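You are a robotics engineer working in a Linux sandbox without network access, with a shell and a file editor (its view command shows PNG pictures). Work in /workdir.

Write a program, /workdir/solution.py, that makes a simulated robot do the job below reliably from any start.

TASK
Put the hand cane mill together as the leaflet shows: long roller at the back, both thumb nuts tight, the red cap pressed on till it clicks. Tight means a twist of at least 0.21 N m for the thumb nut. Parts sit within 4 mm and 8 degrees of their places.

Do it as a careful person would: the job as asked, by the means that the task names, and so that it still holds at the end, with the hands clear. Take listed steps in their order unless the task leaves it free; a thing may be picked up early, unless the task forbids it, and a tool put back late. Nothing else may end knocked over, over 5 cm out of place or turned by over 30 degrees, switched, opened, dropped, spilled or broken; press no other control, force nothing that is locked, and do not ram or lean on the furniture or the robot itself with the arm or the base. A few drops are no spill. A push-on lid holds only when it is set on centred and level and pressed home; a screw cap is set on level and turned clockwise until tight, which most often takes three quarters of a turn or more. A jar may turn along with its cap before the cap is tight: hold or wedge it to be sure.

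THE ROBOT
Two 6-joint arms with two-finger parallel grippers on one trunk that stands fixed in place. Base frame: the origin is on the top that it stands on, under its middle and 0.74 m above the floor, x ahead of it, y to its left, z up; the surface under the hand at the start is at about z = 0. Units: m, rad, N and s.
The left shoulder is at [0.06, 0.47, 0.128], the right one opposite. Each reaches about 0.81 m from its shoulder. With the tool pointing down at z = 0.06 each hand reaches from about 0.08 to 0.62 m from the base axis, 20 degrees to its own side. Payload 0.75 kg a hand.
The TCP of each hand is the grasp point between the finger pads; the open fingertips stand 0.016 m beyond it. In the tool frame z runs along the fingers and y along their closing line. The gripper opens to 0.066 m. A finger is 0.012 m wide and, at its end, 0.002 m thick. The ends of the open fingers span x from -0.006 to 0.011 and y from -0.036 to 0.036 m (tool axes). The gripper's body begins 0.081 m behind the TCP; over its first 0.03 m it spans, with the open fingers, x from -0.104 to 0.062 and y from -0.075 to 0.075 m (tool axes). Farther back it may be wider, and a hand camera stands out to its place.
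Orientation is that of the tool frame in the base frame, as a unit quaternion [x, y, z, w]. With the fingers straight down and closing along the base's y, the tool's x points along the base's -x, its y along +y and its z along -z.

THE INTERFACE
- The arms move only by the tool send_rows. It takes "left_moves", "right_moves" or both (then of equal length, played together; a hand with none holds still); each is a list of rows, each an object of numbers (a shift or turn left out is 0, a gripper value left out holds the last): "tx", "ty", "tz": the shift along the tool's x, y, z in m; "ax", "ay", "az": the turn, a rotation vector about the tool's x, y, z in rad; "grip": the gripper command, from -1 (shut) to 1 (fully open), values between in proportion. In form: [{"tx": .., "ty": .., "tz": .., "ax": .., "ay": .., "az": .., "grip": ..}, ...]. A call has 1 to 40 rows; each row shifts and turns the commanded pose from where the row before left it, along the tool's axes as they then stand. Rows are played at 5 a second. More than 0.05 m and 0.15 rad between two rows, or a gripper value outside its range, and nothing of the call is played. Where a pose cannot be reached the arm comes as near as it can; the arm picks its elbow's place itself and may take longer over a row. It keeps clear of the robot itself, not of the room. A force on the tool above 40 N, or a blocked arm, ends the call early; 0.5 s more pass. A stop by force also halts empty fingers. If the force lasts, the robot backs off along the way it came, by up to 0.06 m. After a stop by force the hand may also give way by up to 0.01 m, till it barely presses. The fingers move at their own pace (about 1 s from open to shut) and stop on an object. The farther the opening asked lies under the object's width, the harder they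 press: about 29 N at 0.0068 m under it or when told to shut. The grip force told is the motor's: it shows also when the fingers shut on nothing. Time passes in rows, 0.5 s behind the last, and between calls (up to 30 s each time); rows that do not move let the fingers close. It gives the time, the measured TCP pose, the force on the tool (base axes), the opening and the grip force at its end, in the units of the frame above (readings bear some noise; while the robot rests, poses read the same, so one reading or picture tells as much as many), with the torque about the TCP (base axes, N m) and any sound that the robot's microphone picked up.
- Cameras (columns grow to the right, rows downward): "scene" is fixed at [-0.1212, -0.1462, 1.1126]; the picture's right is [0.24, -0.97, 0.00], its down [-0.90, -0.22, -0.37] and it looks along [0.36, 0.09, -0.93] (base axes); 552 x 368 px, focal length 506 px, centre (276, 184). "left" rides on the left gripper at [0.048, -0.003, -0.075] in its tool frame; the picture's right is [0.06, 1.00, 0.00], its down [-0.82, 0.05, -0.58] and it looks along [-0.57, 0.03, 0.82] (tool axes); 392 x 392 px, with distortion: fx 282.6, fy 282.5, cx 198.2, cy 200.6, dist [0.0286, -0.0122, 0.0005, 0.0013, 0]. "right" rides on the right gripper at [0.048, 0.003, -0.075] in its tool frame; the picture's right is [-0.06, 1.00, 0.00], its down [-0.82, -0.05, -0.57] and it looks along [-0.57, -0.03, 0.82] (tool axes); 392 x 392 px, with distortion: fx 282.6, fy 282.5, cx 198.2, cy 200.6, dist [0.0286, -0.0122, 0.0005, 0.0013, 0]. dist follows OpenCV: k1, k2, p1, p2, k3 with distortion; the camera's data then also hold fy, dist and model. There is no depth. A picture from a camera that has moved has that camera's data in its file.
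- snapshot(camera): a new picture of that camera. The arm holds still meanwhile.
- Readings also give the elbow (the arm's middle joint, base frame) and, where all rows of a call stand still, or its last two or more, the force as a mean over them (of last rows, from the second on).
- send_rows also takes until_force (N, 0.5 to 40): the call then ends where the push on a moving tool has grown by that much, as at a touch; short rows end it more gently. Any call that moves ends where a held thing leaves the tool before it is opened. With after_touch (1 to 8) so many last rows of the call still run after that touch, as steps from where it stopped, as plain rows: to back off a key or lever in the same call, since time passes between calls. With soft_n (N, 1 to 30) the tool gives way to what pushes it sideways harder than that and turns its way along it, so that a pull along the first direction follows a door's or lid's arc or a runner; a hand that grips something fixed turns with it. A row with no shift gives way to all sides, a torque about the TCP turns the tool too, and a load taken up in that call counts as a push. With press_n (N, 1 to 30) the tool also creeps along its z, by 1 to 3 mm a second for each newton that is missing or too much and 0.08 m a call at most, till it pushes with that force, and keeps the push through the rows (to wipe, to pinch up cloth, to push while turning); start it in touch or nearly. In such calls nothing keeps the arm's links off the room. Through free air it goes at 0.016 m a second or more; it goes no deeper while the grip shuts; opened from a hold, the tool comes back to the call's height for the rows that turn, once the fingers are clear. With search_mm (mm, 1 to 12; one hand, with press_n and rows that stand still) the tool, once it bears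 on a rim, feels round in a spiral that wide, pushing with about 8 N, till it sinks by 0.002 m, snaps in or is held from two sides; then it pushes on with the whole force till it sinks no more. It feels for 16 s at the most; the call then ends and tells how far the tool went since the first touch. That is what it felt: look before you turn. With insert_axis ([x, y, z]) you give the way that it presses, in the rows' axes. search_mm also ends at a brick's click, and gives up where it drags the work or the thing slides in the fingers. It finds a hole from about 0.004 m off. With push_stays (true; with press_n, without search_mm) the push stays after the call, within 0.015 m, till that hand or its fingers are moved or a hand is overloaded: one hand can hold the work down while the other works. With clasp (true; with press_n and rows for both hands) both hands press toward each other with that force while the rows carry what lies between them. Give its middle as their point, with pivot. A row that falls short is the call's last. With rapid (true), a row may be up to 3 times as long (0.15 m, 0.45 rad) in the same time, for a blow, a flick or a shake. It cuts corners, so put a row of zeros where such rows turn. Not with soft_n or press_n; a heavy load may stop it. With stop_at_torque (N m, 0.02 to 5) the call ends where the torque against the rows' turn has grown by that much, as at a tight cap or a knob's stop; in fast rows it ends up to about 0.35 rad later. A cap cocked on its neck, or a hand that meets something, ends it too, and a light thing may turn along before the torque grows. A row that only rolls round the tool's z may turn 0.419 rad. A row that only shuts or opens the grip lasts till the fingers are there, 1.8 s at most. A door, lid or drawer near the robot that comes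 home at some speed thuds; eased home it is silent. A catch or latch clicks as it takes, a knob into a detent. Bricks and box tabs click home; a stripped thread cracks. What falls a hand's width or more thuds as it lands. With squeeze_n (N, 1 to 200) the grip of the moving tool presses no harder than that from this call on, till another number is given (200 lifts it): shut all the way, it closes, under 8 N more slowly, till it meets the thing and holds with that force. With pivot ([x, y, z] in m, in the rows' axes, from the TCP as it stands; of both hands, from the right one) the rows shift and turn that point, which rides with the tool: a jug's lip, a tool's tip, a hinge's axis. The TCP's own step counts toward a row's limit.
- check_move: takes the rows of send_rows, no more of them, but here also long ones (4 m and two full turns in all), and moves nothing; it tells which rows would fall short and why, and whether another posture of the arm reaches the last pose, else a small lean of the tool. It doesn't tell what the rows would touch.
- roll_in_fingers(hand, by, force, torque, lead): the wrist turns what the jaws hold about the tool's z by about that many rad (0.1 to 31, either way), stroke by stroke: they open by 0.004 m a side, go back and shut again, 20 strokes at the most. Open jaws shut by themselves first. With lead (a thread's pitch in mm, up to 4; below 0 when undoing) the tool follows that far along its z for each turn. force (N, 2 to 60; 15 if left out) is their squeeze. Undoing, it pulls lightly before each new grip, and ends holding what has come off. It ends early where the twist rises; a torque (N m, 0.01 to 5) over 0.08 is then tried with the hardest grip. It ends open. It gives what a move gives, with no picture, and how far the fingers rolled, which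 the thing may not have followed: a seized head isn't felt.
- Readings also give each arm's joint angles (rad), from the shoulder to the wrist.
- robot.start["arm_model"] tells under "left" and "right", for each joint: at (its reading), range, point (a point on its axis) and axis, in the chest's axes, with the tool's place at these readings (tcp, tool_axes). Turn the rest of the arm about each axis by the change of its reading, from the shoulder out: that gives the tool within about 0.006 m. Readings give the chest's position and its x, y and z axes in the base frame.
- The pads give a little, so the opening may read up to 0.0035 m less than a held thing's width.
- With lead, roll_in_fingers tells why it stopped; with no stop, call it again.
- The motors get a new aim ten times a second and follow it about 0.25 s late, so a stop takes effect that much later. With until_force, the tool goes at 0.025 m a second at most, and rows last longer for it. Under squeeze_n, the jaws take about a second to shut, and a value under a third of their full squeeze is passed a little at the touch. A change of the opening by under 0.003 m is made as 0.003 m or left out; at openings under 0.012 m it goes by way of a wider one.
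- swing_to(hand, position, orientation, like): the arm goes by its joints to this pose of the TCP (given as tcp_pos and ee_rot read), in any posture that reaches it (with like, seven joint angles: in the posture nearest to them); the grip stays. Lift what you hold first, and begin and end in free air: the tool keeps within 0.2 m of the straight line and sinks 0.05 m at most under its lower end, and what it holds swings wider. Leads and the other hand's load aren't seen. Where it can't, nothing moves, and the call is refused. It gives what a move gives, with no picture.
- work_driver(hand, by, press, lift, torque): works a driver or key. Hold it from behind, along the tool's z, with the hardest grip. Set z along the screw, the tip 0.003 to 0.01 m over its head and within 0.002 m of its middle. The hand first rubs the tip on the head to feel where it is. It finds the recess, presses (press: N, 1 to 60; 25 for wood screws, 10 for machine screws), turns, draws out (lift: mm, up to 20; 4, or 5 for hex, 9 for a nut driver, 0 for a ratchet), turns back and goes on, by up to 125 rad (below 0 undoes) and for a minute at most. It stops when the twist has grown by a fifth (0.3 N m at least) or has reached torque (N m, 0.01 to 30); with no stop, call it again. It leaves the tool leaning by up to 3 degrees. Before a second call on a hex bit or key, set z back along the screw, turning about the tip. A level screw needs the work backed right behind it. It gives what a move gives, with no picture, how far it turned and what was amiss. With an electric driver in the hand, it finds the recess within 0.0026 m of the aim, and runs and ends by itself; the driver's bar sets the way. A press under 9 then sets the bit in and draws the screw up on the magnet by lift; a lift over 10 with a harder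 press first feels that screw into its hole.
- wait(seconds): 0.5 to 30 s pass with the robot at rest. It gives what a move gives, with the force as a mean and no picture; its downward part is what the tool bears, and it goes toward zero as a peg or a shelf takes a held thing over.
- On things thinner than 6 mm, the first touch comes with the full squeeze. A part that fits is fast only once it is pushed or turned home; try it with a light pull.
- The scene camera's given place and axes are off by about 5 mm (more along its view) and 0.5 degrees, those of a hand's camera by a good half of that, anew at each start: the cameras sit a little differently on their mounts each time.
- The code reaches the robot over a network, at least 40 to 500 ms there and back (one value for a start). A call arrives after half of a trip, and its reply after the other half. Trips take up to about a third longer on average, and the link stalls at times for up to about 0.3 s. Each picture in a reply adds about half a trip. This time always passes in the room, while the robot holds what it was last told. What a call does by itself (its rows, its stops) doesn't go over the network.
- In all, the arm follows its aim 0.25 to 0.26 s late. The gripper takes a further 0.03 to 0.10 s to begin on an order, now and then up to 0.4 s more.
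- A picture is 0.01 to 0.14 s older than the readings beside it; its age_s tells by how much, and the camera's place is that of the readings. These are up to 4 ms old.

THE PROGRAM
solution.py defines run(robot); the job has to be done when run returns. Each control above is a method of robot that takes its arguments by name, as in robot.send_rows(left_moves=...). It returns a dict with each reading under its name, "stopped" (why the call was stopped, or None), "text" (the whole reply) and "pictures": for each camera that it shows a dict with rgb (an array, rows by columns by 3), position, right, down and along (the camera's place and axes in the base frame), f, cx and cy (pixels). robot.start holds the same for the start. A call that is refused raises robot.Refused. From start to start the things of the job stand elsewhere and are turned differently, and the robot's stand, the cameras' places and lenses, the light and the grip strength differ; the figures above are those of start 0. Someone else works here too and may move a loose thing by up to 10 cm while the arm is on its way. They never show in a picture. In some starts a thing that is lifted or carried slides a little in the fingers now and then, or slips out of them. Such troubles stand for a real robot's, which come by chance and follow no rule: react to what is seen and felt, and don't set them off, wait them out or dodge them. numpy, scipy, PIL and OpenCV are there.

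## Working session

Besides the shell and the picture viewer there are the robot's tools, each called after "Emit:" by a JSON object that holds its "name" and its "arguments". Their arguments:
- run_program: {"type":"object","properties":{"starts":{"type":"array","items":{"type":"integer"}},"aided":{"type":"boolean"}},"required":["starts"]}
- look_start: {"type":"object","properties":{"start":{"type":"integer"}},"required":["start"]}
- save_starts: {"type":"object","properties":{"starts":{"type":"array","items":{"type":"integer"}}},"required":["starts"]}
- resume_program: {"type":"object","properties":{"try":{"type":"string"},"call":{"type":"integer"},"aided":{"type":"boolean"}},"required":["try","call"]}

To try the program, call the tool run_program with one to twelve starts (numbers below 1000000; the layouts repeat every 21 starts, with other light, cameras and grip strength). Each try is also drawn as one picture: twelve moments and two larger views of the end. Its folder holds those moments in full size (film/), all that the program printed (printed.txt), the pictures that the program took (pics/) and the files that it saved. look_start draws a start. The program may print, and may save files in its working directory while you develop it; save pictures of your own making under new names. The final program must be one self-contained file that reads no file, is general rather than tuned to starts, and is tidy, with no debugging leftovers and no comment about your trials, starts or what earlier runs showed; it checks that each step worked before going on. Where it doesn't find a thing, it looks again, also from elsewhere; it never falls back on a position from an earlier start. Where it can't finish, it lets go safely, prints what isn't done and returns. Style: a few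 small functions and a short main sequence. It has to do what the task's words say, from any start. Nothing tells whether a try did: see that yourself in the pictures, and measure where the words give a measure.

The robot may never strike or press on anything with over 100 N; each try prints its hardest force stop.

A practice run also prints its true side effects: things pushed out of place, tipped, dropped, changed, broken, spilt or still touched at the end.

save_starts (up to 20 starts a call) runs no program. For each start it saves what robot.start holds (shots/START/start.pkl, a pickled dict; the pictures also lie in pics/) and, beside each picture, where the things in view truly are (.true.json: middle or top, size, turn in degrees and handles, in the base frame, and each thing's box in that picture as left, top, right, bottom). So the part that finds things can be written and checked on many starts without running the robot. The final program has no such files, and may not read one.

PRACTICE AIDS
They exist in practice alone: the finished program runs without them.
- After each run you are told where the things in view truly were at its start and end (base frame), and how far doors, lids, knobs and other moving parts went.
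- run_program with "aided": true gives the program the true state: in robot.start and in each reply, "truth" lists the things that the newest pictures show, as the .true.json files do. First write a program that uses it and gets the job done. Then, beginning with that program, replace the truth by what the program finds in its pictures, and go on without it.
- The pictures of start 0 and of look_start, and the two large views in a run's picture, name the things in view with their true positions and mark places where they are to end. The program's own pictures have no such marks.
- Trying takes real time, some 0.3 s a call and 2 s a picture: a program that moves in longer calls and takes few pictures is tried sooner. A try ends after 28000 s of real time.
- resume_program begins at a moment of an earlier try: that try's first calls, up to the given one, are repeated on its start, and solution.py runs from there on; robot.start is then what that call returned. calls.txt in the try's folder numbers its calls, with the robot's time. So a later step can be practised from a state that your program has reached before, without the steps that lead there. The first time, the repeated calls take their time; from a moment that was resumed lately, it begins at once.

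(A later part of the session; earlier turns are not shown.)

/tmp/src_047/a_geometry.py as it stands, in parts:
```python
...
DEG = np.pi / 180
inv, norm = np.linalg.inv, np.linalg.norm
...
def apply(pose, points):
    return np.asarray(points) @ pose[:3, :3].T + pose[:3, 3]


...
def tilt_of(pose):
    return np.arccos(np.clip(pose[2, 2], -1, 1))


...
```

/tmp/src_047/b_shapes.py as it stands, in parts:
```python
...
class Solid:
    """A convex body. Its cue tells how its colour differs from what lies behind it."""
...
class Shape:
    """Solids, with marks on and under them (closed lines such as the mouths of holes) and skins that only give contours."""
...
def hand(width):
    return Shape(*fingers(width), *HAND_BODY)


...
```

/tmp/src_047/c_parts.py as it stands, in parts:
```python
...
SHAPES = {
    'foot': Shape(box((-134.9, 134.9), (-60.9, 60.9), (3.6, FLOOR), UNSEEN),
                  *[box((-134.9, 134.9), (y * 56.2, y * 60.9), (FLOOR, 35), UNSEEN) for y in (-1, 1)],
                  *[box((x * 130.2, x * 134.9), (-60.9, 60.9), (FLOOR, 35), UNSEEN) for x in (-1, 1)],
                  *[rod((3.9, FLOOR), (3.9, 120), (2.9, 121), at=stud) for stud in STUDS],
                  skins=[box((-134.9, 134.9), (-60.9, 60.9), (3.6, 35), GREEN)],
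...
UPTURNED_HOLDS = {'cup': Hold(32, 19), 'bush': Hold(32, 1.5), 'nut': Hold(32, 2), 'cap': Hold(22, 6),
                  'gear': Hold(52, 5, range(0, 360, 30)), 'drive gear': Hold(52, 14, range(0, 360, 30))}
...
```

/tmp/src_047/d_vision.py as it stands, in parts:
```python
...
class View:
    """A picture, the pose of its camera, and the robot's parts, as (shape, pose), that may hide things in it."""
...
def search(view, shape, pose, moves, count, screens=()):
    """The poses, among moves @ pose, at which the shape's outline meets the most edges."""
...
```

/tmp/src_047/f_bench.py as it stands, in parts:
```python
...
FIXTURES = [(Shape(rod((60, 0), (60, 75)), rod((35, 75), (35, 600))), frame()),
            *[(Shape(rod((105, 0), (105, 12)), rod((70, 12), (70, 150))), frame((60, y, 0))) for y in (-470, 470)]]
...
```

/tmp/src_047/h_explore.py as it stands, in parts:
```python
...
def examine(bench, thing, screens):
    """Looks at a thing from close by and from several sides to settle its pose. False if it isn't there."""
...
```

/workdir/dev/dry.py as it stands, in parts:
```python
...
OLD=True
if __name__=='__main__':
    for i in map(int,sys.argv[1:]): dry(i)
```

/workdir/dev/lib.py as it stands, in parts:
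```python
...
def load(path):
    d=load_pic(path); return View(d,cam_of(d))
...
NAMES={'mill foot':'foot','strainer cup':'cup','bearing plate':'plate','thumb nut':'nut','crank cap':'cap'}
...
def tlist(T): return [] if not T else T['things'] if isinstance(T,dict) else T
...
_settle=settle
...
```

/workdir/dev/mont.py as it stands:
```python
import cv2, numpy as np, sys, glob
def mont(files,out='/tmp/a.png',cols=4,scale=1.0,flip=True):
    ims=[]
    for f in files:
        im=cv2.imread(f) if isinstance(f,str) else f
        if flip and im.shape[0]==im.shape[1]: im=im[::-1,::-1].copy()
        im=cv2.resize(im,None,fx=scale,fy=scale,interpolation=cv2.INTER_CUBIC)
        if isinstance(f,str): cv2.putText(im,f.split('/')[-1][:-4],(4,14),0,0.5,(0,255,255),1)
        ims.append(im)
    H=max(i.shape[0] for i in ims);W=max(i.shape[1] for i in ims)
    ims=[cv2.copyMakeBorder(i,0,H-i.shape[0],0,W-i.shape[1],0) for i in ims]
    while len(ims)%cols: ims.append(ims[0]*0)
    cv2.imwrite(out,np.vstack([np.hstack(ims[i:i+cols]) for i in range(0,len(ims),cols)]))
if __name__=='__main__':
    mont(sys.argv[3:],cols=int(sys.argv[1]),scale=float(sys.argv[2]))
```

Emit:
{"name": "run_program", "arguments": {"starts": [0,2,5,9,12,14,17,20], "aided": true}}

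```text
start 0: the program ran to its end; ended at 2216 s after 761 calls; force stops 0; side effects: none; picture: runs/048_start0/film.png
truly, at the start (base frame, m): mill foot middle [0.211, -0.147, 0.061], turned -79.0 degrees; bush middle [0.204, 0.373, 0.011], turned -154.0 degrees; long roller middle [0.32, 0.213, 0.07], turned -108.0 degrees; bush middle [0.341, 0.033, 0.011], turned -166.0 degrees; short roller middle [0.407, 0.332, 0.052], turned -135.0 degrees; gear middle [0.41, -0.113, 0.008], turned -144.0 degrees; bush middle [0.213, 0.056, 0.011], turned -115.0 degrees; short roller middle [0.428, -0.056, 0.022], turned 0.0 degrees; gear middle [0.274, -0.5, 0.008], turned 49.0 degrees; spacer middle [0.191, 0.113, 0.034], turned 53.0 degrees; spacer middle [0.495, -0.164, 0.034], turned -107.0 degrees; strainer cup middle [0.305, 0.145, 0.015], turned 32.0 degrees; bearing plate middle [0.383, -0.403, 0.018], turned -81.0 degrees; crank middle [0.478, -0.345, 0.032], turned 88.0 degrees; thumb nut middle [0.166, -0.34, 0.008], turned 121.0 degrees; thumb nut middle [0.194, -0.453, 0.008], turned 106.0 degrees
truly, at the end (base frame, m): mill foot middle [0.211, -0.147, 0.061], turned -79.0 degrees; bush middle [0.204, 0.373, 0.011], turned -154.0 degrees; long roller middle [0.32, 0.213, 0.07], turned -108.0 degrees; drive gear middle [0.283, 0.017, 0.012], turned 127.0 degrees; bush middle [0.341, 0.033, 0.011], turned -166.0 degrees; short roller middle [0.407, 0.332, 0.052], turned -135.0 degrees; gear middle [0.319, -0.027, 0.008], turned 43.0 degrees; bush middle [0.213, 0.056, 0.011], turned -115.0 degrees; short roller middle [0.427, -0.054, 0.022], turned -2.0 degrees; gear middle [0.274, -0.5, 0.008], turned 49.0 degrees; spacer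 middle [0.191, 0.113, 0.034], turned 53.0 degrees; spacer middle [0.495, -0.164, 0.034], turned -107.0 degrees; strainer cup middle [0.077, -0.099, 0.015], turned 162.0 degrees; bearing plate middle [0.383, -0.403, 0.018], turned -81.0 degrees; crank middle [0.478, -0.345, 0.032], turned 88.0 degrees; thumb nut middle [0.166, -0.34, 0.008], turned 121.0 degrees
gear upright found at tilt 1 true (0, [-2.0, -6.0, 5.0])
  on its side (90, [-5.0, -2.0, 2.0])
gear turned down True (180, [1.0, -2.0, 3.0])
gear upturned found at tilt 1 true (180, [1.0, -1.0, 2.0])
gear turned back True (0, [-1.0, -6.0, 4.0])
cup upright found at tilt 1 true (0, [2.0, -5.0, 1.0])
  on its side (91, [2.0, -3.0, 2.0])
cup turned down True (180, [-4.0, -3.0, 1.0])
cup upturned found at tilt 179 true (180, [-2.0, -0.0, 3.0])
cup turned back True (0, [-3.0, -1.0, 3.0])
drive gear upright found at tilt 0 true (0, [-11.0, -3.0, 8.0])
  trouble down the drive gear is not where it should be
gave up drive gear the drive gear does not show anywhere

start 2: the program ran to its end; ended at 2231 s after 737 calls; force stops 0; side effects: none; picture: runs/048_start2/film.png
truly, at the start (base frame, m): mill foot middle [0.266, 0.056, 0.061], turned -94.0 degrees; bush middle [0.398, -0.049, 0.011], turned -22.0 degrees; long roller middle [0.47, 0.342, 0.07], turned 164.0 degrees; drive gear middle [0.277, -0.279, 0.012], turned 80.0 degrees; bush middle [0.287, 0.333, 0.011], turned -63.0 degrees; short roller middle [0.554, 0.37, 0.052], turned 95.0 degrees; gear middle [0.033, -0.114, 0.008], turned 13.0 degrees; bush middle [0.173, 0.396, 0.011], turned -124.0 degrees; short roller middle [0.219, 0.252, 0.052], turned -6.0 degrees; gear middle [0.257, -0.467, 0.008], turned -113.0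 degrees; spacer middle [0.139, 0.164, 0.034], turned 12.0 degrees; spacer middle [0.236, 0.304, 0.034], turned 5.0 degrees; strainer cup middle [0.427, 0.075, 0.015], turned 86.0 degrees; bearing plate middle [0.391, -0.329, 0.018], turned -94.0 degrees; crank middle [0.249, -0.343, 0.032], turned 176.0 degrees; thumb nut middle [0.349, -0.157, 0.008], turned -8.0 degrees
truly, at the end (base frame, m): 
gear upright found at tilt 0 true (0, [1.0, 3.0, 6.0])
  on its side (90, [1.0, 3.0, 2.0])
  trouble down the left arm stopped short
  on its side (90, [1.0, 2.0, 4.0])
  trouble down the left arm stopped short
  trouble down the right arm stopped short
  trouble down no free way for the right arm
gear turned down False (180, [4.0, -0.0, 0.0])
gear upturned found at tilt 1 true (180, [2.0, -1.0, 1.0])
gear turned back True (180, [2.0, -1.0, 1.0])
cup upright found at tilt 1 true (0, [3.0, -0.0, 2.0])
  on its side (0, [327.0, 174.0, 1.0])
cup turned down True (0, [334.0, 181.0, 8.0])
cup upturned found at tilt 179 true (0, [334.0, 182.0, 3.0])
cup turned back True (0, [326.0, 173.0, 5.0])
bush upright found at tilt 2 true (0, [2.0, 0.0, -6.0])
  on its side (0, [280.0, -124.0, -0.0])
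bush turned down True (0, [18.0, -50.0, 11.0])
bush upturned found at tilt 180 true (0, [18.0, -51.0, 8.0])
bush turned back True (0, [16.0, -51.0, -4.0])

start 5: the program ran to its end; ended at 1547 s after 515 calls; force stops 0; side effects: none; picture: runs/048_start5/film.png
truly, at the start (base frame, m): mill foot middle [0.195, -0.002, 0.061], turned -109.0 degrees; bush middle [0.04, 0.173, 0.011], turned 49.0 degrees; long roller middle [0.566, 0.262, 0.07], turned 44.0 degrees; drive gear middle [0.369, -0.029, 0.012], turned 73.0 degrees; bush middle [0.435, 0.008, 0.011], turned -83.0 degrees; short roller middle [0.322, 0.493, 0.052], turned -22.0 degrees; gear middle [0.186, -0.405, 0.008], turned -179.0 degrees; bush middle [0.221, 0.337, 0.011], turned -63.0 degrees; short roller middle [0.366, 0.06, 0.022], turned -14.0 degrees; gear middle [0.294, -0.365, 0.008], turned 169.0 degrees; spacer middle [0.251, 0.259, 0.034], turned 50.0 degrees; spacer middle [0.459, 0.237, 0.034], turned 20.0 degrees; strainer cup middle [0.283, 0.355, 0.015], turned -106.0 degrees; bearing plate middle [0.436, -0.246, 0.018], turned -93.0 degrees; crank middle [0.226, -0.555, 0.032], turned 70.0 degrees; thumb nut middle [0.207, -0.216, 0.008], turned -77.0 degrees
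truly, at the end (base frame, m): mill foot middle [0.195, -0.002, 0.061], turned -109.0 degrees; long roller middle [0.566, 0.262, 0.07], turned 44.0 degrees; drive gear middle [0.369, -0.029, 0.012], turned 73.0 degrees; bush middle [0.435, 0.008, 0.011], turned -83.0 degrees; short roller middle [0.322, 0.493, 0.052], turned -22.0 degrees; gear middle [0.186, -0.405, 0.008], turned -179.0 degrees; bush middle [0.221, 0.337, 0.011], turned -63.0 degrees; short roller middle [0.366, 0.06, 0.022], turned -14.0 degrees; gear middle [0.298, -0.117, 0.008], turned 166.0 degrees; spacer middle [0.251, 0.259, 0.034], turned 50.0 degrees; spacer middle [0.459, 0.237, 0.034], turned 20.0 degrees; bearing plate middle [0.436, -0.246, 0.018], turned -93.0 degrees; crank middle [0.226, -0.555, 0.032], turned 70.0 degrees; thumb nut middle [0.207, -0.216, 0.008], turned -77.0 degrees; thumb nut middle [0.286, -0.26, 0.008], turned 7.0 degrees; crank cap middle [0.358, 0.434, 0.009], turned -154.0 degrees
gear upright found at tilt 1 true (0, [-1.0, 3.0, 3.0])
  on its side (90, [-2.0, 4.0, 2.0])
gear turned down True (180, [-4.0, -1.0, 3.0])
gear upturned found at tilt 1 true (180, [-4.0, -0.0, 2.0])
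gear turned back True (0, [-2.0, 2.0, 7.0])
cup upright found at tilt 1 true (0, [-5.0, 1.0, 2.0])
  on its side (90, [-3.0, -1.0, 2.0])
cup turned down True (180, [-3.0, 6.0, 4.0])
cup upturned found at tilt 177 true (180, [-3.0, 3.0, 2.0])
  trouble back the right arm stopped short
cup turned back True (0, [-4.0, 0.0, 4.0])
cap upright found at tilt 5 true None
  trouble down no stop
  trouble down no stop
  trouble down no stop
  trouble down no stop
cap turned down False None
cap upturned found at tilt 5 true None
cap turned back True None

start 9: the program ran to its end; ended at 1862 s after 609 calls; force stops 0; side effects: none; picture: runs/048_start9/film.png
truly, at the start (base frame, m): mill foot middle [0.229, -0.057, 0.061], turned -66.0 degrees; bush middle [0.387, -0.189, 0.011], turned 153.0 degrees; long roller middle [0.4, 0.18, 0.077], turned -90.0 degrees; drive gear middle [0.317, -0.416, 0.012], turned -60.0 degrees; bush middle [0.152, 0.332, 0.011], turned 46.0 degrees; short roller middle [0.4, 0.26, 0.059], turned -90.0 degrees; gear middle [0.299, -0.287, 0.008], turned 133.0 degrees; bush middle [0.491, 0.139, 0.011], turned -158.0 degrees; short roller middle [0.418, 0.014, 0.052], turned 42.0 degrees; gear middle [0.172, -0.564, 0.008], turned 4.0 degrees; spacer middle [0.364, 0.384, 0.034], turned -89.0 degrees; spacer middle [0.32, 0.358, 0.034], turned 132.0 degrees; strainer cup middle [0.523, 0.33, 0.015], turned -87.0 degrees; bearing plate middle [0.442, -0.446, 0.018], turned -96.0 degrees; crank middle [0.284, -0.617, 0.032], turned 125.0 degrees; thumb nut middle [0.053, -0.196, 0.008], turned -119.0 degrees
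truly, at the end (base frame, m): mill foot middle [0.229, -0.057, 0.061], turned -66.0 degrees; bush middle [0.387, -0.189, 0.011], turned 153.0 degrees; long roller middle [0.4, 0.18, 0.077], turned -90.0 degrees; drive gear middle [0.317, -0.416, 0.012], turned -60.0 degrees; bush middle [0.152, 0.332, 0.011], turned 46.0 degrees; short roller middle [0.4, 0.26, 0.059], turned -90.0 degrees; gear middle [0.084, 0.116, 0.008], turned -1.0 degrees; bush middle [0.491, 0.139, 0.011], turned -158.0 degrees; short roller middle [0.418, 0.014, 0.052], turned 42.0 degrees; gear middle [0.172, -0.564, 0.008], turned 4.0 degrees; spacer middle [0.364, 0.384, 0.034], turned -89.0 degrees; spacer middle [0.32, 0.358, 0.034], turned 132.0 degrees; strainer cup middle [0.063, -0.114, 0.015], turned -4.0 degrees; bearing plate middle [0.442, -0.446, 0.018], turned -96.0 degrees; crank middle [0.284, -0.617, 0.032], turned 125.0 degrees; thumb nut middle [0.053, -0.196, 0.008], turned -119.0 degrees
gear upright found at tilt 1 true (0, [1.0, -1.0, 5.0])
  on its side (90, [3.0, 1.0, 3.0])
gear turned down True (180, [5.0, -2.0, 2.0])
gear upturned found at tilt 1 true (180, [4.0, -1.0, 3.0])
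gear turned back True (0, [4.0, -1.0, 5.0])
cup upright found at tilt 1 true (0, [5.0, -3.0, 1.0])
  on its side (90, [2.0, -3.0, 1.0])
cup turned down True (180, [3.0, 4.0, 4.0])
cup upturned found at tilt 179 true (180, [2.0, 1.0, 2.0])
cup turned back True (0, [2.0, 3.0, 5.0])
cap upright found at tilt 2 true None
  on its side None
cap turned down True None
cap upturned found at tilt 10 true None
  trouble back the cap is not where it should be
cap turned back True None

start 12: the program ran to its end; ended at 1785 s after 596 calls; force stops 0; side effects: none; picture: runs/048_start12/film.png
truly, at the start (base frame, m): mill foot middle [0.208, 0.029, 0.061], turned -86.0 degrees; bush middle [0.341, 0.159, 0.011], turned -161.0 degrees; long roller middle [0.532, 0.371, 0.07], turned 20.0 degrees; drive gear middle [0.303, -0.182, 0.012], turned 52.0 degrees; bush middle [0.215, 0.281, 0.011], turned -150.0 degrees; short roller middle [0.411, 0.504, 0.052], turned 128.0 degrees; gear middle [0.457, -0.054, 0.008], turned -122.0 degrees; bush middle [0.491, 0.437, 0.011], turned 105.0 degrees; short roller middle [0.404, 0.238, 0.059], turned -87.0 degrees; gear middle [0.142, -0.327, 0.008], turned -58.0 degrees; spacer middle [0.456, 0.043, 0.034], turned -179.0 degrees; spacer middle [0.349, -0.046, 0.034], turned 53.0 degrees; strainer cup middle [0.109, 0.262, 0.015], turned -22.0 degrees; bearing plate middle [0.405, -0.26, 0.018], turned -79.0 degrees; crank middle [0.218, -0.408, 0.032], turned 81.0 degrees; thumb nut middle [0.226, -0.165, 0.008], turned 51.0 degrees
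truly, at the end (base frame, m): mill foot middle [0.208, 0.029, 0.061], turned -86.0 degrees; bush middle [0.341, 0.159, 0.011], turned -161.0 degrees; long roller middle [0.532, 0.371, 0.07], turned 20.0 degrees; drive gear middle [0.303, -0.182, 0.012], turned 52.0 degrees; bush middle [0.215, 0.281, 0.011], turned -150.0 degrees; short roller middle [0.411, 0.504, 0.052], turned 128.0 degrees; gear middle [0.101, -0.101, 0.008], turned -151.0 degrees; bush middle [0.491, 0.437, 0.011], turned 105.0 degrees; short roller middle [0.404, 0.238, 0.059], turned -87.0 degrees; gear middle [0.142, -0.327, 0.008], turned -58.0 degrees; spacer middle [0.456, 0.043, 0.034], turned -179.0 degrees; spacer middle [0.349, -0.046, 0.034], turned 53.0 degrees; strainer cup middle [0.083, 0.098, 0.015], turned -75.0 degrees; bearing plate middle [0.405, -0.26, 0.018], turned -79.0 degrees; crank middle [0.218, -0.408, 0.032], turned 81.0 degrees; thumb nut middle [0.226, -0.165, 0.008], turned 51.0 degrees
gear upright found at tilt 1 true (0, [1.0, -2.0, 5.0])
  on its side (90, [-1.0, -2.0, 3.0])
gear turned down True (180, [1.0, 0.0, 1.0])
gear upturned found at tilt 1 true (180, [0.0, -0.0, 2.0])
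gear turned back True (0, [1.0, -0.0, 4.0])
cup upright found at tilt 1 true (0, [3.0, 0.0, 3.0])
  on its side (90, [2.0, -0.0, 1.0])
cup turned down True (180, [2.0, -1.0, 3.0])
cup upturned found at tilt 179 true (180, [2.0, -0.0, 3.0])
cup turned back True (0, [1.0, 0.0, 3.0])
nut upright found at tilt 4 true (0, [210.0, -26.0, 0.0])
  on its side (0, [-180.0, -169.0, -6.0])
nut turned down True (0, [-95.0, -166.0, 2.0])
nut upturned found at tilt 3 true (0, [-95.0, -165.0, 4.0])
  trouble back the nut is not where it should be
nut turned back True (0, [-95.0, -165.0, 4.0])

start 14: the program ran to its end; ended at 1880 s after 675 calls; force stops 0; side effects: none; picture: runs/048_start14/film.png
truly, at the start (base frame, m): mill foot middle [0.246, -0.123, 0.061], turned 90.0 degrees; bush middle [0.389, -0.073, 0.011], turned -75.0 degrees; long roller middle [0.501, 0.166, 0.07], turned 150.0 degrees; drive gear middle [0.286, -0.315, 0.012], turned -90.0 degrees; bush middle [0.507, 0.245, 0.011], turned 71.0 degrees; short roller middle [0.326, 0.298, 0.052], turned -170.0 degrees; gear middle [0.438, -0.183, 0.008], turned -66.0 degrees; bush middle [0.214, 0.069, 0.011], turned -115.0 degrees; short roller middle [0.458, -0.058, 0.052], turned -79.0 degrees; gear middle [0.17, -0.608, 0.008], turned 131.0 degrees; spacer middle [0.397, 0.0, 0.034], turned -136.0 degrees; spacer middle [0.099, 0.014, 0.034], turned -4.0 degrees; strainer cup middle [0.217, 0.326, 0.015], turned -56.0 degrees; bearing plate middle [0.436, -0.447, 0.018], turned -95.0 degrees; crank middle [0.284, -0.479, 0.032], turned -14.0 degrees; thumb nut middle [0.114, -0.233, 0.008], turned 147.0 degrees
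truly, at the end (base frame, m): mill foot middle [0.246, -0.123, 0.061], turned 90.0 degrees; bush middle [0.389, -0.073, 0.011], turned -75.0 degrees; long roller middle [0.501, 0.166, 0.07], turned 150.0 degrees; drive gear middle [0.286, -0.315, 0.012], turned -90.0 degrees; bush middle [0.507, 0.245, 0.011], turned 71.0 degrees; short roller middle [0.326, 0.298, 0.052], turned -170.0 degrees; gear middle [0.103, 0.16, 0.008], turned 76.0 degrees; bush middle [0.214, 0.069, 0.011], turned -115.0 degrees; short roller middle [0.458, -0.058, 0.052], turned -79.0 degrees; gear middle [0.17, -0.608, 0.008], turned 131.0 degrees; spacer middle [0.397, 0.0, 0.034], turned -136.0 degrees; spacer middle [0.099, 0.014, 0.034], turned -4.0 degrees; strainer cup middle [0.086, 0.079, 0.015], turned 124.0 degrees; bearing plate middle [0.436, -0.447, 0.018], turned -95.0 degrees; crank middle [0.284, -0.479, 0.032], turned -14.0 degrees; thumb nut middle [0.114, -0.233, 0.008], turned 147.0 degrees
gear upright found at tilt 2 true (0, [7.0, 2.0, 3.0])
  on its side (90, [6.0, 1.0, 3.0])
gear turned down True (180, [6.0, -0.0, -1.0])
gear upturned found at tilt 1 true (180, [7.0, -1.0, 2.0])
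gear turned back True (0, [6.0, -0.0, 1.0])
cup upright found at tilt 179 true (0, [6.0, -0.0, 4.0])
  on its side (91, [7.0, 1.0, -0.0])
cup turned down True (180, [4.0, -1.0, 4.0])
cup upturned found at tilt 180 true (180, [7.0, 0.0, 4.0])
cup turned back True (0, [6.0, -0.0, 0.0])
cap upright found at tilt 12 true None
  on its side None
cap turned down True None
cap upturned found at tilt 5 true None
  trouble back the cap is not where it should be
cap turned back True None

start 17: the program ran to its end; ended at 2970 s after 967 calls; force stops 0; side effects: none; picture: runs/048_start17/film.png
truly, at the start (base frame, m): mill foot middle [0.381, 0.024, 0.061], turned 78.0 degrees; bush middle [0.078, 0.178, 0.011], turned -82.0 degrees; long roller middle [0.481, 0.417, 0.07], turned -10.0 degrees; drive gear middle [0.11, -0.213, 0.012], turned -41.0 degrees; bush middle [0.239, -0.003, 0.011], turned -14.0 degrees; short roller middle [0.29, 0.426, 0.052], turned 9.0 degrees; gear middle [0.24, -0.244, 0.008], turned -135.0 degrees; bush middle [0.471, 0.242, 0.011], turned -68.0 degrees; short roller middle [0.518, 0.33, 0.052], turned 44.0 degrees; gear middle [0.182, -0.342, 0.008], turned -132.0 degrees; spacer middle [0.169, 0.118, 0.034], turned -14.0 degrees; spacer middle [0.239, 0.535, 0.034], turned -52.0 degrees; strainer cup middle [0.193, 0.182, 0.015], turned 177.0 degrees; bearing plate middle [0.438, -0.305, 0.018], turned -84.0 degrees; crank middle [0.241, -0.48, 0.032], turned -118.0 degrees; thumb nut middle [0.241, -0.126, 0.008], turned 159.0 degrees
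truly, at the end (base frame, m): mill foot middle [0.381, 0.024, 0.061], turned 78.0 degrees; bush middle [0.078, 0.178, 0.011], turned -82.0 degrees; long roller middle [0.481, 0.417, 0.07], turned -10.0 degrees; drive gear middle [0.11, -0.213, 0.012], turned -41.0 degrees; bush middle [0.239, -0.003, 0.011], turned -14.0 degrees; short roller middle [0.29, 0.426, 0.052], turned 9.0 degrees; gear middle [0.107, -0.08, 0.026], turned -44.0 degrees; bush middle [0.471, 0.242, 0.011], turned -68.0 degrees; short roller middle [0.518, 0.33, 0.052], turned 44.0 degrees; gear middle [0.182, -0.342, 0.008], turned -132.0 degrees; spacer middle [0.169, 0.118, 0.034], turned -14.0 degrees; spacer middle [0.239, 0.535, 0.034], turned -52.0 degrees; strainer cup middle [0.193, 0.182, 0.015], turned 177.0 degrees; bearing plate middle [0.438, -0.305, 0.018], turned -84.0 degrees; crank middle [0.241, -0.48, 0.032], turned -118.0 degrees; thumb nut middle [0.241, -0.126, 0.008], turned 159.0 degrees
gear upright found at tilt 1 true (0, [7.0, -0.0, 4.0])
  trouble down the gear is not where it should be
gave up gear the gear does not show anywhere
gave up cup the gear does not show anywhere
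gave up cap the gear does not show anywhere

start 20: the program ran to its end; ended at 1382 s after 494 calls; force stops 0; side effects: none; picture: runs/048_start20/film.png
truly, at the start (base frame, m): mill foot middle [0.191, -0.131, 0.061], turned 83.0 degrees; bush middle [0.423, -0.167, 0.011], turned -5.0 degrees; long roller middle [0.318, 0.116, 0.07], turned -48.0 degrees; drive gear middle [0.351, -0.112, 0.012], turned -165.0 degrees; bush middle [0.22, 0.059, 0.011], turned -5.0 degrees; short roller middle [0.517, 0.237, 0.052], turned -80.0 degrees; gear middle [0.487, -0.375, 0.008], turned 132.0 degrees; bush middle [0.089, 0.054, 0.011], turned -101.0 degrees; short roller middle [0.346, -0.005, 0.052], turned -86.0 degrees; gear middle [0.251, -0.476, 0.008], turned -28.0 degrees; spacer middle [0.341, -0.205, 0.034], turned -84.0 degrees; spacer middle [0.41, -0.036, 0.034], turned -34.0 degrees; strainer cup middle [0.076, 0.111, 0.015], turned -19.0 degrees; bearing plate middle [0.361, -0.359, 0.018], turned -95.0 degrees; crank middle [0.125, -0.638, 0.032], turned 49.0 degrees; thumb nut middle [0.23, -0.349, 0.008], turned -101.0 degrees
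truly, at the end (base frame, m): mill foot middle [0.191, -0.131, 0.061], turned 83.0 degrees; bush middle [0.423, -0.167, 0.011], turned -5.0 degrees; long roller middle [0.318, 0.116, 0.07], turned -48.0 degrees; drive gear middle [0.351, -0.112, 0.012], turned -165.0 degrees; bush middle [0.22, 0.059, 0.011], turned -5.0 degrees; short roller middle [0.517, 0.237, 0.052], turned -80.0 degrees; gear middle [0.057, -0.136, 0.008], turned 149.0 degrees; bush middle [0.089, 0.054, 0.011], turned -101.0 degrees; short roller middle [0.346, -0.005, 0.052], turned -86.0 degrees; gear middle [0.251, -0.476, 0.008], turned -28.0 degrees; spacer middle [0.341, -0.205, 0.034], turned -84.0 degrees; spacer middle [0.41, -0.036, 0.034], turned -34.0 degrees; strainer cup middle [0.06, 0.135, 0.015], turned -51.0 degrees; bearing plate middle [0.361, -0.359, 0.018], turned -95.0 degrees; crank middle [0.125, -0.638, 0.032], turned 49.0 degrees; thumb nut middle [0.23, -0.349, 0.008], turned -101.0 degrees
gear upright found at tilt 1 true (0, [-4.0, -2.0, 2.0])
  on its side (90, [-4.0, 1.0, 2.0])
gear turned down True (179, [-1.0, -4.0, -1.0])
gear upturned found at tilt 1 true (179, [-1.0, -1.0, 0.0])
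gear turned back True (0, [-2.0, 2.0, 6.0])
cup upright found at tilt 1 true (0, [-1.0, -2.0, 2.0])
  on its side (90, [0.0, -3.0, 0.0])
cup turned down True (169, [6.0, -2.0, 3.0])
cup upturned found at tilt 179 true (169, [4.0, -1.0, 5.0])
cup turned back True (0, [-1.0, -3.0, 3.0])
bush upright found at tilt 2 true (0, [-1.0, -1.0, -5.0])
  trouble down no stop
  trouble down no stop
  trouble down no stop
  trouble down no stop
bush turned down False (0, [-1.0, -1.0, -5.0])
bush upturned found at tilt 1 true (0, [-1.0, -0.0, -5.0])
bush turned back True (0, [-1.0, -0.0, -5.0])
```

```bash
cd /workdir; cp /tmp/built_047.py solution.py; nproc; export OMP_NUM_THREADS=1 OPENBLAS_NUM_THREADS=1; for d in runs/048_start*; do echo == $d; grep -h "EXAMINE\|=====\|TROUBLE" $d/log.txt | cut -c1-150; done | head -150; ls runs/*/examine.pkl | wc -l
```

```text
2
== runs/048_start0
c106 #0 ===== gear
c125 #4 EXAMINE gear [ 411.18 -107.82    5.9 ] 0.72 529 [ 412.27 -107.38    3.4 ] 1
c216 #21 EXAMINE gear [ 58.68 137.32   5.9 ] 0.63 555 [ 58.75 138.04   6.28] 1
c216 #21 ===== back gear
c282 #33 ===== cup
c301 #37 EXAMINE cup [302.96 150.43  15.  ] 0.57 292 [303.24 150.33  13.66] 1
c388 #53 EXAMINE cup [  80.06 -102.38   16.  ] 0.65 227 [ 80.32 -99.7   12.42] 179
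c388 #53 ===== back cup
c461 #65 ===== drive gear
c482 #69 EXAMINE drive gear [ 197.96 -610.34    5.9 ] 0.79 585 [ 199.23 -612.05    3.56] 0
c516 #76 TROUBLE the drive gear is not where it should be
c537 #80 EXAMINE drive gear [312.27  34.84  25.5 ] 0.29 387 [315.98  30.51   9.87] 75
c594 #84 EXAMINE drive gear [ 53.03 656.14  25.5 ] 0.29 586 [ 44.32 653.32  27.01] 91
c603 #88 EXAMINE drive gear [212.53 588.25  25.5 ] 0.26 583 [220.78 587.13  12.47] 103
c612 #92 EXAMINE drive gear [397.55 641.69  25.5 ] 0.23 439 [406.76 648.38  35.5 ] 91
c666 #96 EXAMINE drive gear [259.51 -20.37  55.5 ] 0.3 501 [257.04 -30.86  39.83] 74
c676 #100 EXAMINE drive gear [440.4  653.11  25.5 ] 0.31 503 [455.04 666.22  32.38] 90
c684 #104 EXAMINE drive gear [102.51 679.24  25.5 ] 0.27 542 [114.17 682.18  10.44] 94
c740 #108 EXAMINE drive gear [419.47 648.78  25.5 ] 0.29 512 [432.68 658.6   34.09] 90
c750 #112 EXAMINE drive gear [154.95 588.89  25.5 ] 0.4 653 [152.63 590.89  31.08] 90
c759 #116 EXAMINE drive gear [ 67.56 670.4   25.5 ] 0.28 648 [ 82.95 673.85  33.63] 96
== runs/048_start12
c103 #0 ===== gear
c123 #4 EXAMINE gear [454.7  -53.12   5.9 ] 0.72 553 [456.18 -51.76   3.24] 1
c213 #21 EXAMINE gear [  99.44 -100.59    5.9 ] 0.6 556 [ 99.8  -99.95   6.1 ] 1
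c213 #21 ===== back gear
c282 #34 ===== cup
c305 #38 EXAMINE cup [106.28 262.88  15.  ] 0.72 386 [106.26 261.81  11.78] 1
c390 #54 EXAMINE cup [ 79.62 101.71  16.  ] 0.73 229 [79.3  97.47 11.85] 179
c390 #54 ===== back cup
c457 #66 ===== nut
c480 #70 EXAMINE nut [  15.59 -141.3    11.  ] 0.68 367 [  15.57 -139.48    7.94] 4
c565 #86 EXAMINE nut [318.61   2.15  11.  ] 0.7 344 [320.59   0.04   3.63] 3
c565 #86 ===== back nut
c574 #88 TROUBLE the nut is not where it should be
c594 #92 EXAMINE nut [318.39  -3.49  11.  ] 0.71 275 [320.57   0.33   4.04] 1
== runs/048_start14
c104 #0 ===== gear
c123 #4 EXAMINE gear [ 430.95 -184.55    5.9 ] 0.79 622 [ 430.95 -185.45    5.1 ] 2
c206 #20 EXAMINE gear [ 99.71 161.88   5.9 ] 0.61 585 [ 99.47 160.52   5.6 ] 1
c206 #20 ===== back gear
c278 #33 ===== cup
c297 #37 EXAMINE cup [209.58 328.19  15.  ] 0.57 255 [211.09 326.32  10.54] 179
c384 #53 EXAMINE cup [  61.7  -141.64   16.  ] 0.61 226 [  61.35 -138.41   10.55] 180
c384 #53 ===== back cup
c478 #71 ===== cap
c497 #75 EXAMINE cap [204.53 199.03   8.5 ] 0.6 147 [205.85 197.16   5.51] 12
c591 #91 EXAMINE cap [  56.99 -144.63    8.5 ] 0.66 144 [  57.78 -143.76    6.96] 5
c591 #91 ===== back cap
c621 #97 TROUBLE the cap is not where it should be
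c644 #101 EXAMINE cap [341.96   3.48  10.85] 0.61 151 [342.46   0.77   8.59] 91
== runs/048_start17
c103 #0 ===== gear
c123 #4 EXAMINE gear [ 233.37 -243.88    5.9 ] 0.72 578 [ 233.05 -243.62    3.56] 1
c155 #11 TROUBLE the gear is not where it should be
c175 #15 EXAMINE gear [ 96.94 -93.16  25.5 ] 0.3 444 [ 88.78 -82.66  10.01] 71
c184 #19 EXAMINE gear [  70.2  -206.36   25.5 ] 0.27 448 [  85.3  -202.92   11.  ] 95
c242 #23 EXAMINE gear [145.61 542.07  25.5 ] 0.36 199 [136.27 549.89   9.86] 96
c254 #27 EXAMINE gear [ 127.14 -550.87   25.5 ] 0.39 155 [ 128.85 -549.44   10.81] 94
c263 #31 EXAMINE gear [ 248.72 -481.56   25.5 ] 0.29 372 [ 236.7  -480.74   10.12] 88
c321 #35 EXAMINE gear [131.71 402.82  25.5 ] 0.35 203 [128.96 391.65   7.66] 103
c330 #39 EXAMINE gear [315.22  72.93  55.5 ] 0.35 622 [303.81  67.71  55.06] 49
c339 #43 EXAMINE gear [481.7  740.13  25.5 ] 0.26 585 [479.33 736.12   9.31] 91
c396 #47 EXAMINE gear [300.41   1.99  55.5 ] 0.31 518 [288.36  13.01  36.03] 137
c404 #51 EXAMINE gear [317.4   41.13  55.5 ] 0.46 390 [305.05  37.4   39.83] 73
c414 #55 EXAMINE gear [ 530.13 -141.04   55.5 ] 0.39 221 [ 540.38 -127.39   42.  ] 103
c414 #55 ===== cup
c433 #59 EXAMINE gear [ 409.19 -107.59   55.5 ] 0.36 543 [399.12 -95.68  50.83] 103
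c443 #63 EXAMINE gear [414.7  -90.07  25.5 ] 0.36 383 [404.22 -76.54  21.67] 51
c452 #67 EXAMINE gear [ 580.55 -131.89  132.5 ] 0.36 119 [ 594.   -135.76  129.77] 66
c508 #71 EXAMINE gear [419.35 -67.93  25.5 ] 0.32 451 [412.   -56.08  36.49] 103
c519 #75 EXAMINE gear [ 137.11 -540.67   25.5 ] 0.4 157 [ 125.51 -553.58   10.47] 95
c530 #79 EXAMINE gear [144.28 538.6   25.5 ] 0.31 166 [146.12 539.77   9.68] 96
c587 #83 EXAMINE gear [131.85 404.07  25.5 ] 0.41 163 [125.26 405.04   8.78] 78
c596 #87 EXAMINE gear [488.44 740.13  25.5 ] 0.27 535 [478.24 726.21  12.22] 89
c605 #91 EXAMINE gear [317.3   77.79  55.5 ] 0.43 335 [323.77  69.84  42.54] 110
c662 #95 EXAMINE gear [300.98   2.25  55.5 ] 0.35 542 [287.9   15.52  39.12] 76
c672 #99 EXAMINE gear [ 240.94 -500.64   25.5 ] 0.41 249 [ 229.03 -493.4    10.32] 83
c681 #103 EXAMINE gear [292.94 -23.05  55.5 ] 0.27 401 [289.74 -28.91  39.22] 77
c681 #103 ===== cap
c702 #107 EXAMINE cap [138.06 353.59   8.5 ] 0.59 123 [139.26 352.59   4.73] 7
c722 #111 EXAMINE gear [293.22 -19.26  55.5 ] 0.32 398 [296.27  -5.95  40.07] 80
c731 #115 EXAMINE gear [312.28  68.17  55.5 ] 0.42 492 [305.43  55.98  40.23] 71
c740 #119 EXAMINE gear [285.63 -43.57  55.5 ] 0.28 600 [275.05 -35.91  57.73] 46
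c796 #123 EXAMINE gear [309.84  47.84  55.5 ] 0.43 597 [301.96  39.85  42.21] 75
c804 #127 EXAMINE gear [321.13 104.74  55.5 ] 0.38 435 [323.27 115.66  36.59] 69
c815 #131 EXAMINE gear [ 129.5  -548.54   25.5 ] 0.39 148 [ 125.55 -553.3    10.2 ] 97
c873 #135 EXAMINE gear [565.74 276.91  55.5 ] 0.43 344 [576.09 284.95  40.14] 78
c883 #139 EXAMINE gear [137.96 408.56  25.5 ] 0.37 131 [136.58 398.87   8.29] 95
c892 #143 EXAMINE gear [ 305.05 -100.02   55.5 ] 0.46 465 [ 318.35 -112.24   33.16] 141
c948 #147 EXAMINE gear [ 241.14 -499.6    25.5 ] 0.35 177 [ 233.02 -513.03    9.46] 95
c956 #151 EXAMINE gear [ 325.22 -106.64   25.5 ] 0.48 346 [ 314.79 -100.38    7.22] 137
c966 #155 EXAMINE gear [476.19 737.25  25.5 ] 0.33 544 [468.32 741.41  26.59] 69
== runs/048_start2
c103 #0 ===== gear
c124 #4 EXAMINE gear [  31.68 -118.42    5.9 ] 0.73 550 [  32.41 -117.19    2.4 ] 0
c173 #14 TROUBLE the left arm stopped short
c194 #18 EXAMINE gear [116.08  30.57   5.9 ] 0.76 578 [117.06  29.29   3.41] 0
c252 #29 TROUBLE the left arm stopped short
c273 #33 EXAMINE gear [119.1   47.27   5.9 ] 0.62 488 [119.76  46.74   5.  ] 1
c293 #38 TROUBLE the right arm stopped short
c314 #42 EXAMINE gear [ -8.13 -96.71   5.9 ] 0.62 572 [ -8.07 -96.26   5.17] 0
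c326 #46 TROUBLE no free way for the right arm
c366 #53 EXAMINE gear [461.76 -58.35   5.9 ] 0.59 562 [462.12 -58.49   6.97] 1
c366 #53 ===== back gear
c366 #53 ===== cup
c388 #57 EXAMINE cup [423.35  75.81  15.  ] 0.67 365 [424.07  75.43  12.73] 1
c477 #73 EXAMINE cup [  93.07 -111.2    16.  ] 0.69 227 [  92.96 -107.47   11.68] 179
c477 #73 ===== back cup
c543 #85 ===== bush
c565 #89 EXAMINE bush [395.85 -49.42  18.  ] 0.68 437 [395.96 -49.16  16.57] 2
c664 #105 EXAMINE bush [379.43   2.01   4.5 ] 0.77 348 [380.31   1.61   2.58] 180
c664 #105 ===== back bush
== runs/048_start20
c104 #0 ===== gear
c123 #4 EXAMINE gear [ 490.69 -373.13    5.9 ] 0.74 555 [ 491.1  -373.43    5.54] 1
c212 #21 EXAMINE gear [221.34 135.09   5.9 ] 0.62 561 [221.21 135.1    7.93] 1
c212 #21 ===== back gear
c281 #34 ===== cup
c304 #38 EXAMINE cup [ 76.72 112.74  15.  ] 0.68 348 [ 76.86 112.54  13.21] 1
c387 #54 EXAMINE cup [ 54.51 141.57  16.  ] 0.57 229 [ 54.13 139.    12.72] 179
c387 #54 ===== back cup
c452 #66 ===== bush
c473 #70 EXAMINE bush [90.05 55.66 18.  ] 0.74 471 [90.07 54.82 16.44] 2
c473 #70 TROUBLE no stop
c473 #70 TROUBLE no stop
c473 #70 TROUBLE no stop
c473 #70 TROUBLE no stop
c492 #74 EXAMINE bush [89.86 55.96 18.  ] 0.76 466 [90.37 54.47 16.09] 1
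c492 #74 ===== back bush
== runs/048_start5
c106 #0 ===== gear
c126 #4 EXAMINE gear [ 295.5  -366.81    5.9 ] 0.74 585 [ 295.01 -367.86    4.89] 1
c217 #21 EXAMINE gear [119.05 155.66   5.9 ] 0.64 585 [119.77 156.13   5.54] 1
c217 #21 ===== back gear
c289 #34 ===== cup
c309 #38 EXAMINE cup [287.42 354.22  15.  ] 0.7 363 [287.54 354.29  13.45] 1
c399 #54 EXAMINE cup [301.85 -37.75  16.  ] 0.62 228 [300.86 -36.02  13.05] 177
c399 #54 ===== back cup
c453 #63 TROUBLE the right arm stopped short
c476 #67 EXAMINE cup [ 98.35 158.05  15.  ] 0.74 361 [ 98.74 155.96  11.32] 1
c476 #67 ===== cap
c495 #71 EXAMINE cap [363.01 432.1    8.5 ] 0.78 127 [363.12 432.65   7.64] 5
c495 #71 TROUBLE no stop
c495 #71 TROUBLE no stop
c495 #71 TROUBLE no stop
c495 #71 TROUBLE no stop
c514 #75 EXAMINE cap [363.35 432.22   8.5 ] 0.78 127 [363.36 432.66   7.76] 5
c514 #75 ===== back cap
46
```

```bash
cd /workdir/dev; export OMP_NUM_THREADS=1 OPENBLAS_NUM_THREADS=1; cat > ends_data.py <<'EOF'
from lib import *
import lib,re
def records(path):
    with open(path,'rb') as f:
        while True:
            try: yield pickle.load(f)
            except EOFError: return
def unpack(r):
    V=[]
    for (pic,cam),scr in r['views']:
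        V.append(View(pic,cam,[(Shape(*[Solid(c) for c in split(pts)]),p) for pts,p in scr]))
    return V
def split(pts):
    if len(pts)==len(hand(66).points):
        n=np.cumsum([len(s.points) for s in hand(66).solids])[:-1]; return np.split(pts,n)
    return [pts] if len(pts)<=8 else np.split(pts,len(pts)//8) if len(pts)%8==0 and len(pts)<=16 else [pts]
if __name__=='__main__':
    out=[]
    for p in sorted(glob.glob('/workdir/runs/04[0-9]*/examine.pkl')+glob.glob('/workdir/runs/03[6-9]*/examine.pkl')):
        L=[l for l in open(p.replace('examine.pkl','log.txt')) if ' EXAMINE ' in l]
        for r,l in zip(records(p),L):
            q=float(re.search(r'\] (0\.\d+|0) ',l).group(1))
            if r['name'] in UPTURNED_HOLDS and q>0.5:
                V=unpack(r); scr=[(SHAPES[n],P) for n,P in r['screens']]+FIXTURES
                f=lib._settle(V,SHAPES[r['name']],r['guess'],scr)
                T=[x for x in tlist(r['truth']) if NAMES.get(x['name'],x['name'])==r['name'] and norm(np.array(x['centre'])*1000-apply(f.pose,SHAPES[r['name']].core))<20]
                r.update(run=p.split('/')[-2],found=f.pose,q=f.quality,tilt=T[0]['tilt'] if T else None); r.pop('truth'); out.append(r)
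                print(len(out)-1,r['run'],r['call'],r['name'],round(q,2),round(f.quality,2),round(tilt_of(f.pose)/DEG),r['tilt'],flush=True)
    pickle.dump(out,open('/tmp/ends.pkl','wb'))
EOF
timeout 570 python3 ends_data.py
```

```text
0 040_start34 699 nut 0.75 0.0 0 None
1 040_start34 743 nut 0.73 0.0 158 None
2 040_start35 241 bush 0.77 0.0 0 None
3 040_start35 989 cap 0.66 0.0 0 None
4 041_start36 169 bush 0.74 0.02 112 None
5 041_start36 294 bush 0.74 0.0 69 70
6 041_start36 1024 gear 0.75 0.03 77 None
7 041_start37 170 bush 0.55 0.0 0 0
8 041_start38 159 bush 0.79 0.05 90 None
9 041_start38 937 gear 0.65 0.09 60 None
10 041_start38 1251 cap 0.73 0.0 0 None
11 041_start43 998 cap 0.73 0.0 0 None
12 041_start47 198 bush 0.75 0.06 91 0
13 041_start49 922 gear 0.68 0.0 141 0
14 041_start50 972 cap 0.73 0.0 0 None
15 041_start50 998 cap 0.75 0.0 0 None
16 041_start50 1024 cap 0.7 0.0 0 None
17 042_start51 125 cup 0.71 0.0 0 None
18 042_start52 243 bush 0.7 0.0 112 None
19 042_start52 821 nut 0.73 0.0 0 None
20 042_start54 621 nut 0.67 0.0 0 None
21 042_start55 177 cup 0.57 0.0 0 None
22 042_start58 1089 gear 0.79 0.06 104 None
23 042_start58 1178 gear 0.63 0.12 163 None
24 042_start59 1073 cap 0.64 0.0 0 None
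25 042_start60 593 nut 0.71 0.0 0 None
26 042_start61 163 bush 0.78 0.0 0 None
27 042_start62 1103 gear 0.75 0.0 0 None
28 048_start0 125 gear 0.72 0.02 122 None
29 048_start0 216 gear 0.63 0.0 78 None
30 048_start0 301 cup 0.57 0.0 0 None
31 048_start0 388 cup 0.65 0.0 90 None
32 048_start0 482 drive gear 0.79 0.04 37 None
33 048_start12 123 gear 0.72 0.02 58 None
34 048_start12 213 gear 0.6 0.0 161 None
35 048_start12 305 cup 0.72 0.0 90 None
36 048_start12 390 cup 0.73 0.0 90 None
37 048_start12 480 nut 0.68 0.0 0 None
38 048_start12 565 nut 0.7 0.0 0 None
39 048_start12 594 nut 0.71 0.0 0 None
40 048_start14 123 gear 0.79 0.03 76 None
41 048_start14 206 gear 0.61 0.0 0 None
42 048_start14 297 cup 0.57 0.0 0 None
43 048_start14 384 cup 0.61 0.0 143 None
44 048_start14 497 cap 0.6 0.0 0 None
45 048_start14 591 cap 0.66 0.0 0 None
46 048_start14 644 cap 0.61 0.0 90 None
47 048_start17 123 gear 0.72 0.0 39 None
48 048_start17 702 cap 0.59 0.0 0 None
49 048_start2 124 gear 0.73 0.09 105 None
50 048_start2 194 gear 0.76 0.0 39 None
51 048_start2 273 gear 0.62 0.0 0 None
52 048_start2 314 gear 0.62 0.06 142 None
53 048_start2 366 gear 0.59 0.03 78 None
54 048_start2 388 cup 0.67 0.0 0 None
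55 048_start2 477 cup 0.69 0.0 122 None
56 048_start2 565 bush 0.68 0.01 90 0
57 048_start2 664 bush 0.77 0.0 180 None
58 048_start20 123 gear 0.74 0.07 105 None
59 048_start20 212 gear 0.62 0.04 121 None
60 048_start20 304 cup 0.68 0.0 0 None
61 048_start20 387 cup 0.57 0.0 123 None
62 048_start20 473 bush 0.74 0.0 0 0
63 048_start20 492 bush 0.76 0.0 68 0
64 048_start5 126 gear 0.74 0.0 102 None
65 048_start5 217 gear 0.64 0.0 19 None
66 048_start5 309 cup 0.7 0.0 135 None
67 048_start5 399 cup 0.62 0.0 90 None
68 048_start5 476 cup 0.74 0.0 0 0
69 048_start5 495 cap 0.78 0.0 0 None
70 048_start5 514 cap 0.78 0.0 0 None
71 048_start9 123 gear 0.73 0.06 102 None
72 048_start9 214 gear 0.63 0.1 101 None
73 048_start9 307 cup 0.68 0.0 0 None
74 048_start9 397 cup 0.75 0.04 78 None
75 048_start9 484 cap 0.76 0.0 0 None
76 048_start9 577 cap 0.72 0.0 0 None
77 048_start9 607 cap 0.71 0.0 0 None
```

```bash
cd /workdir/dev; export OMP_NUM_THREADS=1 OPENBLAS_NUM_THREADS=1; grep -n "def look" -B8 -A10 ../src/e_arm.py; python3 - <<'EOF'
import pickle
D=pickle.load(open('/tmp/ends.pkl','rb')); print([[len(p) for p,_ in s] for _,s in D[30]['views']])
EOF
```

```text
208-        poses = self.chain(angles)
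209-        parts = [(hand(round(width or self.width)), poses[6]), (UPPER_ARM, poses[2] @ frame(-LINKS[1])),
210-                 (FOREARM, poses[3] @ frame(-LINKS[2]))]
211-        return parts + [(self.held.shape, poses[6] @ self.grasp)] if self.held else parts
212-
213-    def view(self, picture, pose):
214-        return View(picture, pose @ self.mount, [(Shape(*fingers(self.width)), pose)])
215-
216:    def look(self):
217-        view = self.view(self.robot.snapshot(camera=self.side)['pictures'][self.side], self.pose)
218-        view.arm, view.angles = self, self.angles
219-        return view
[[32], [32], [32], [32]]
```

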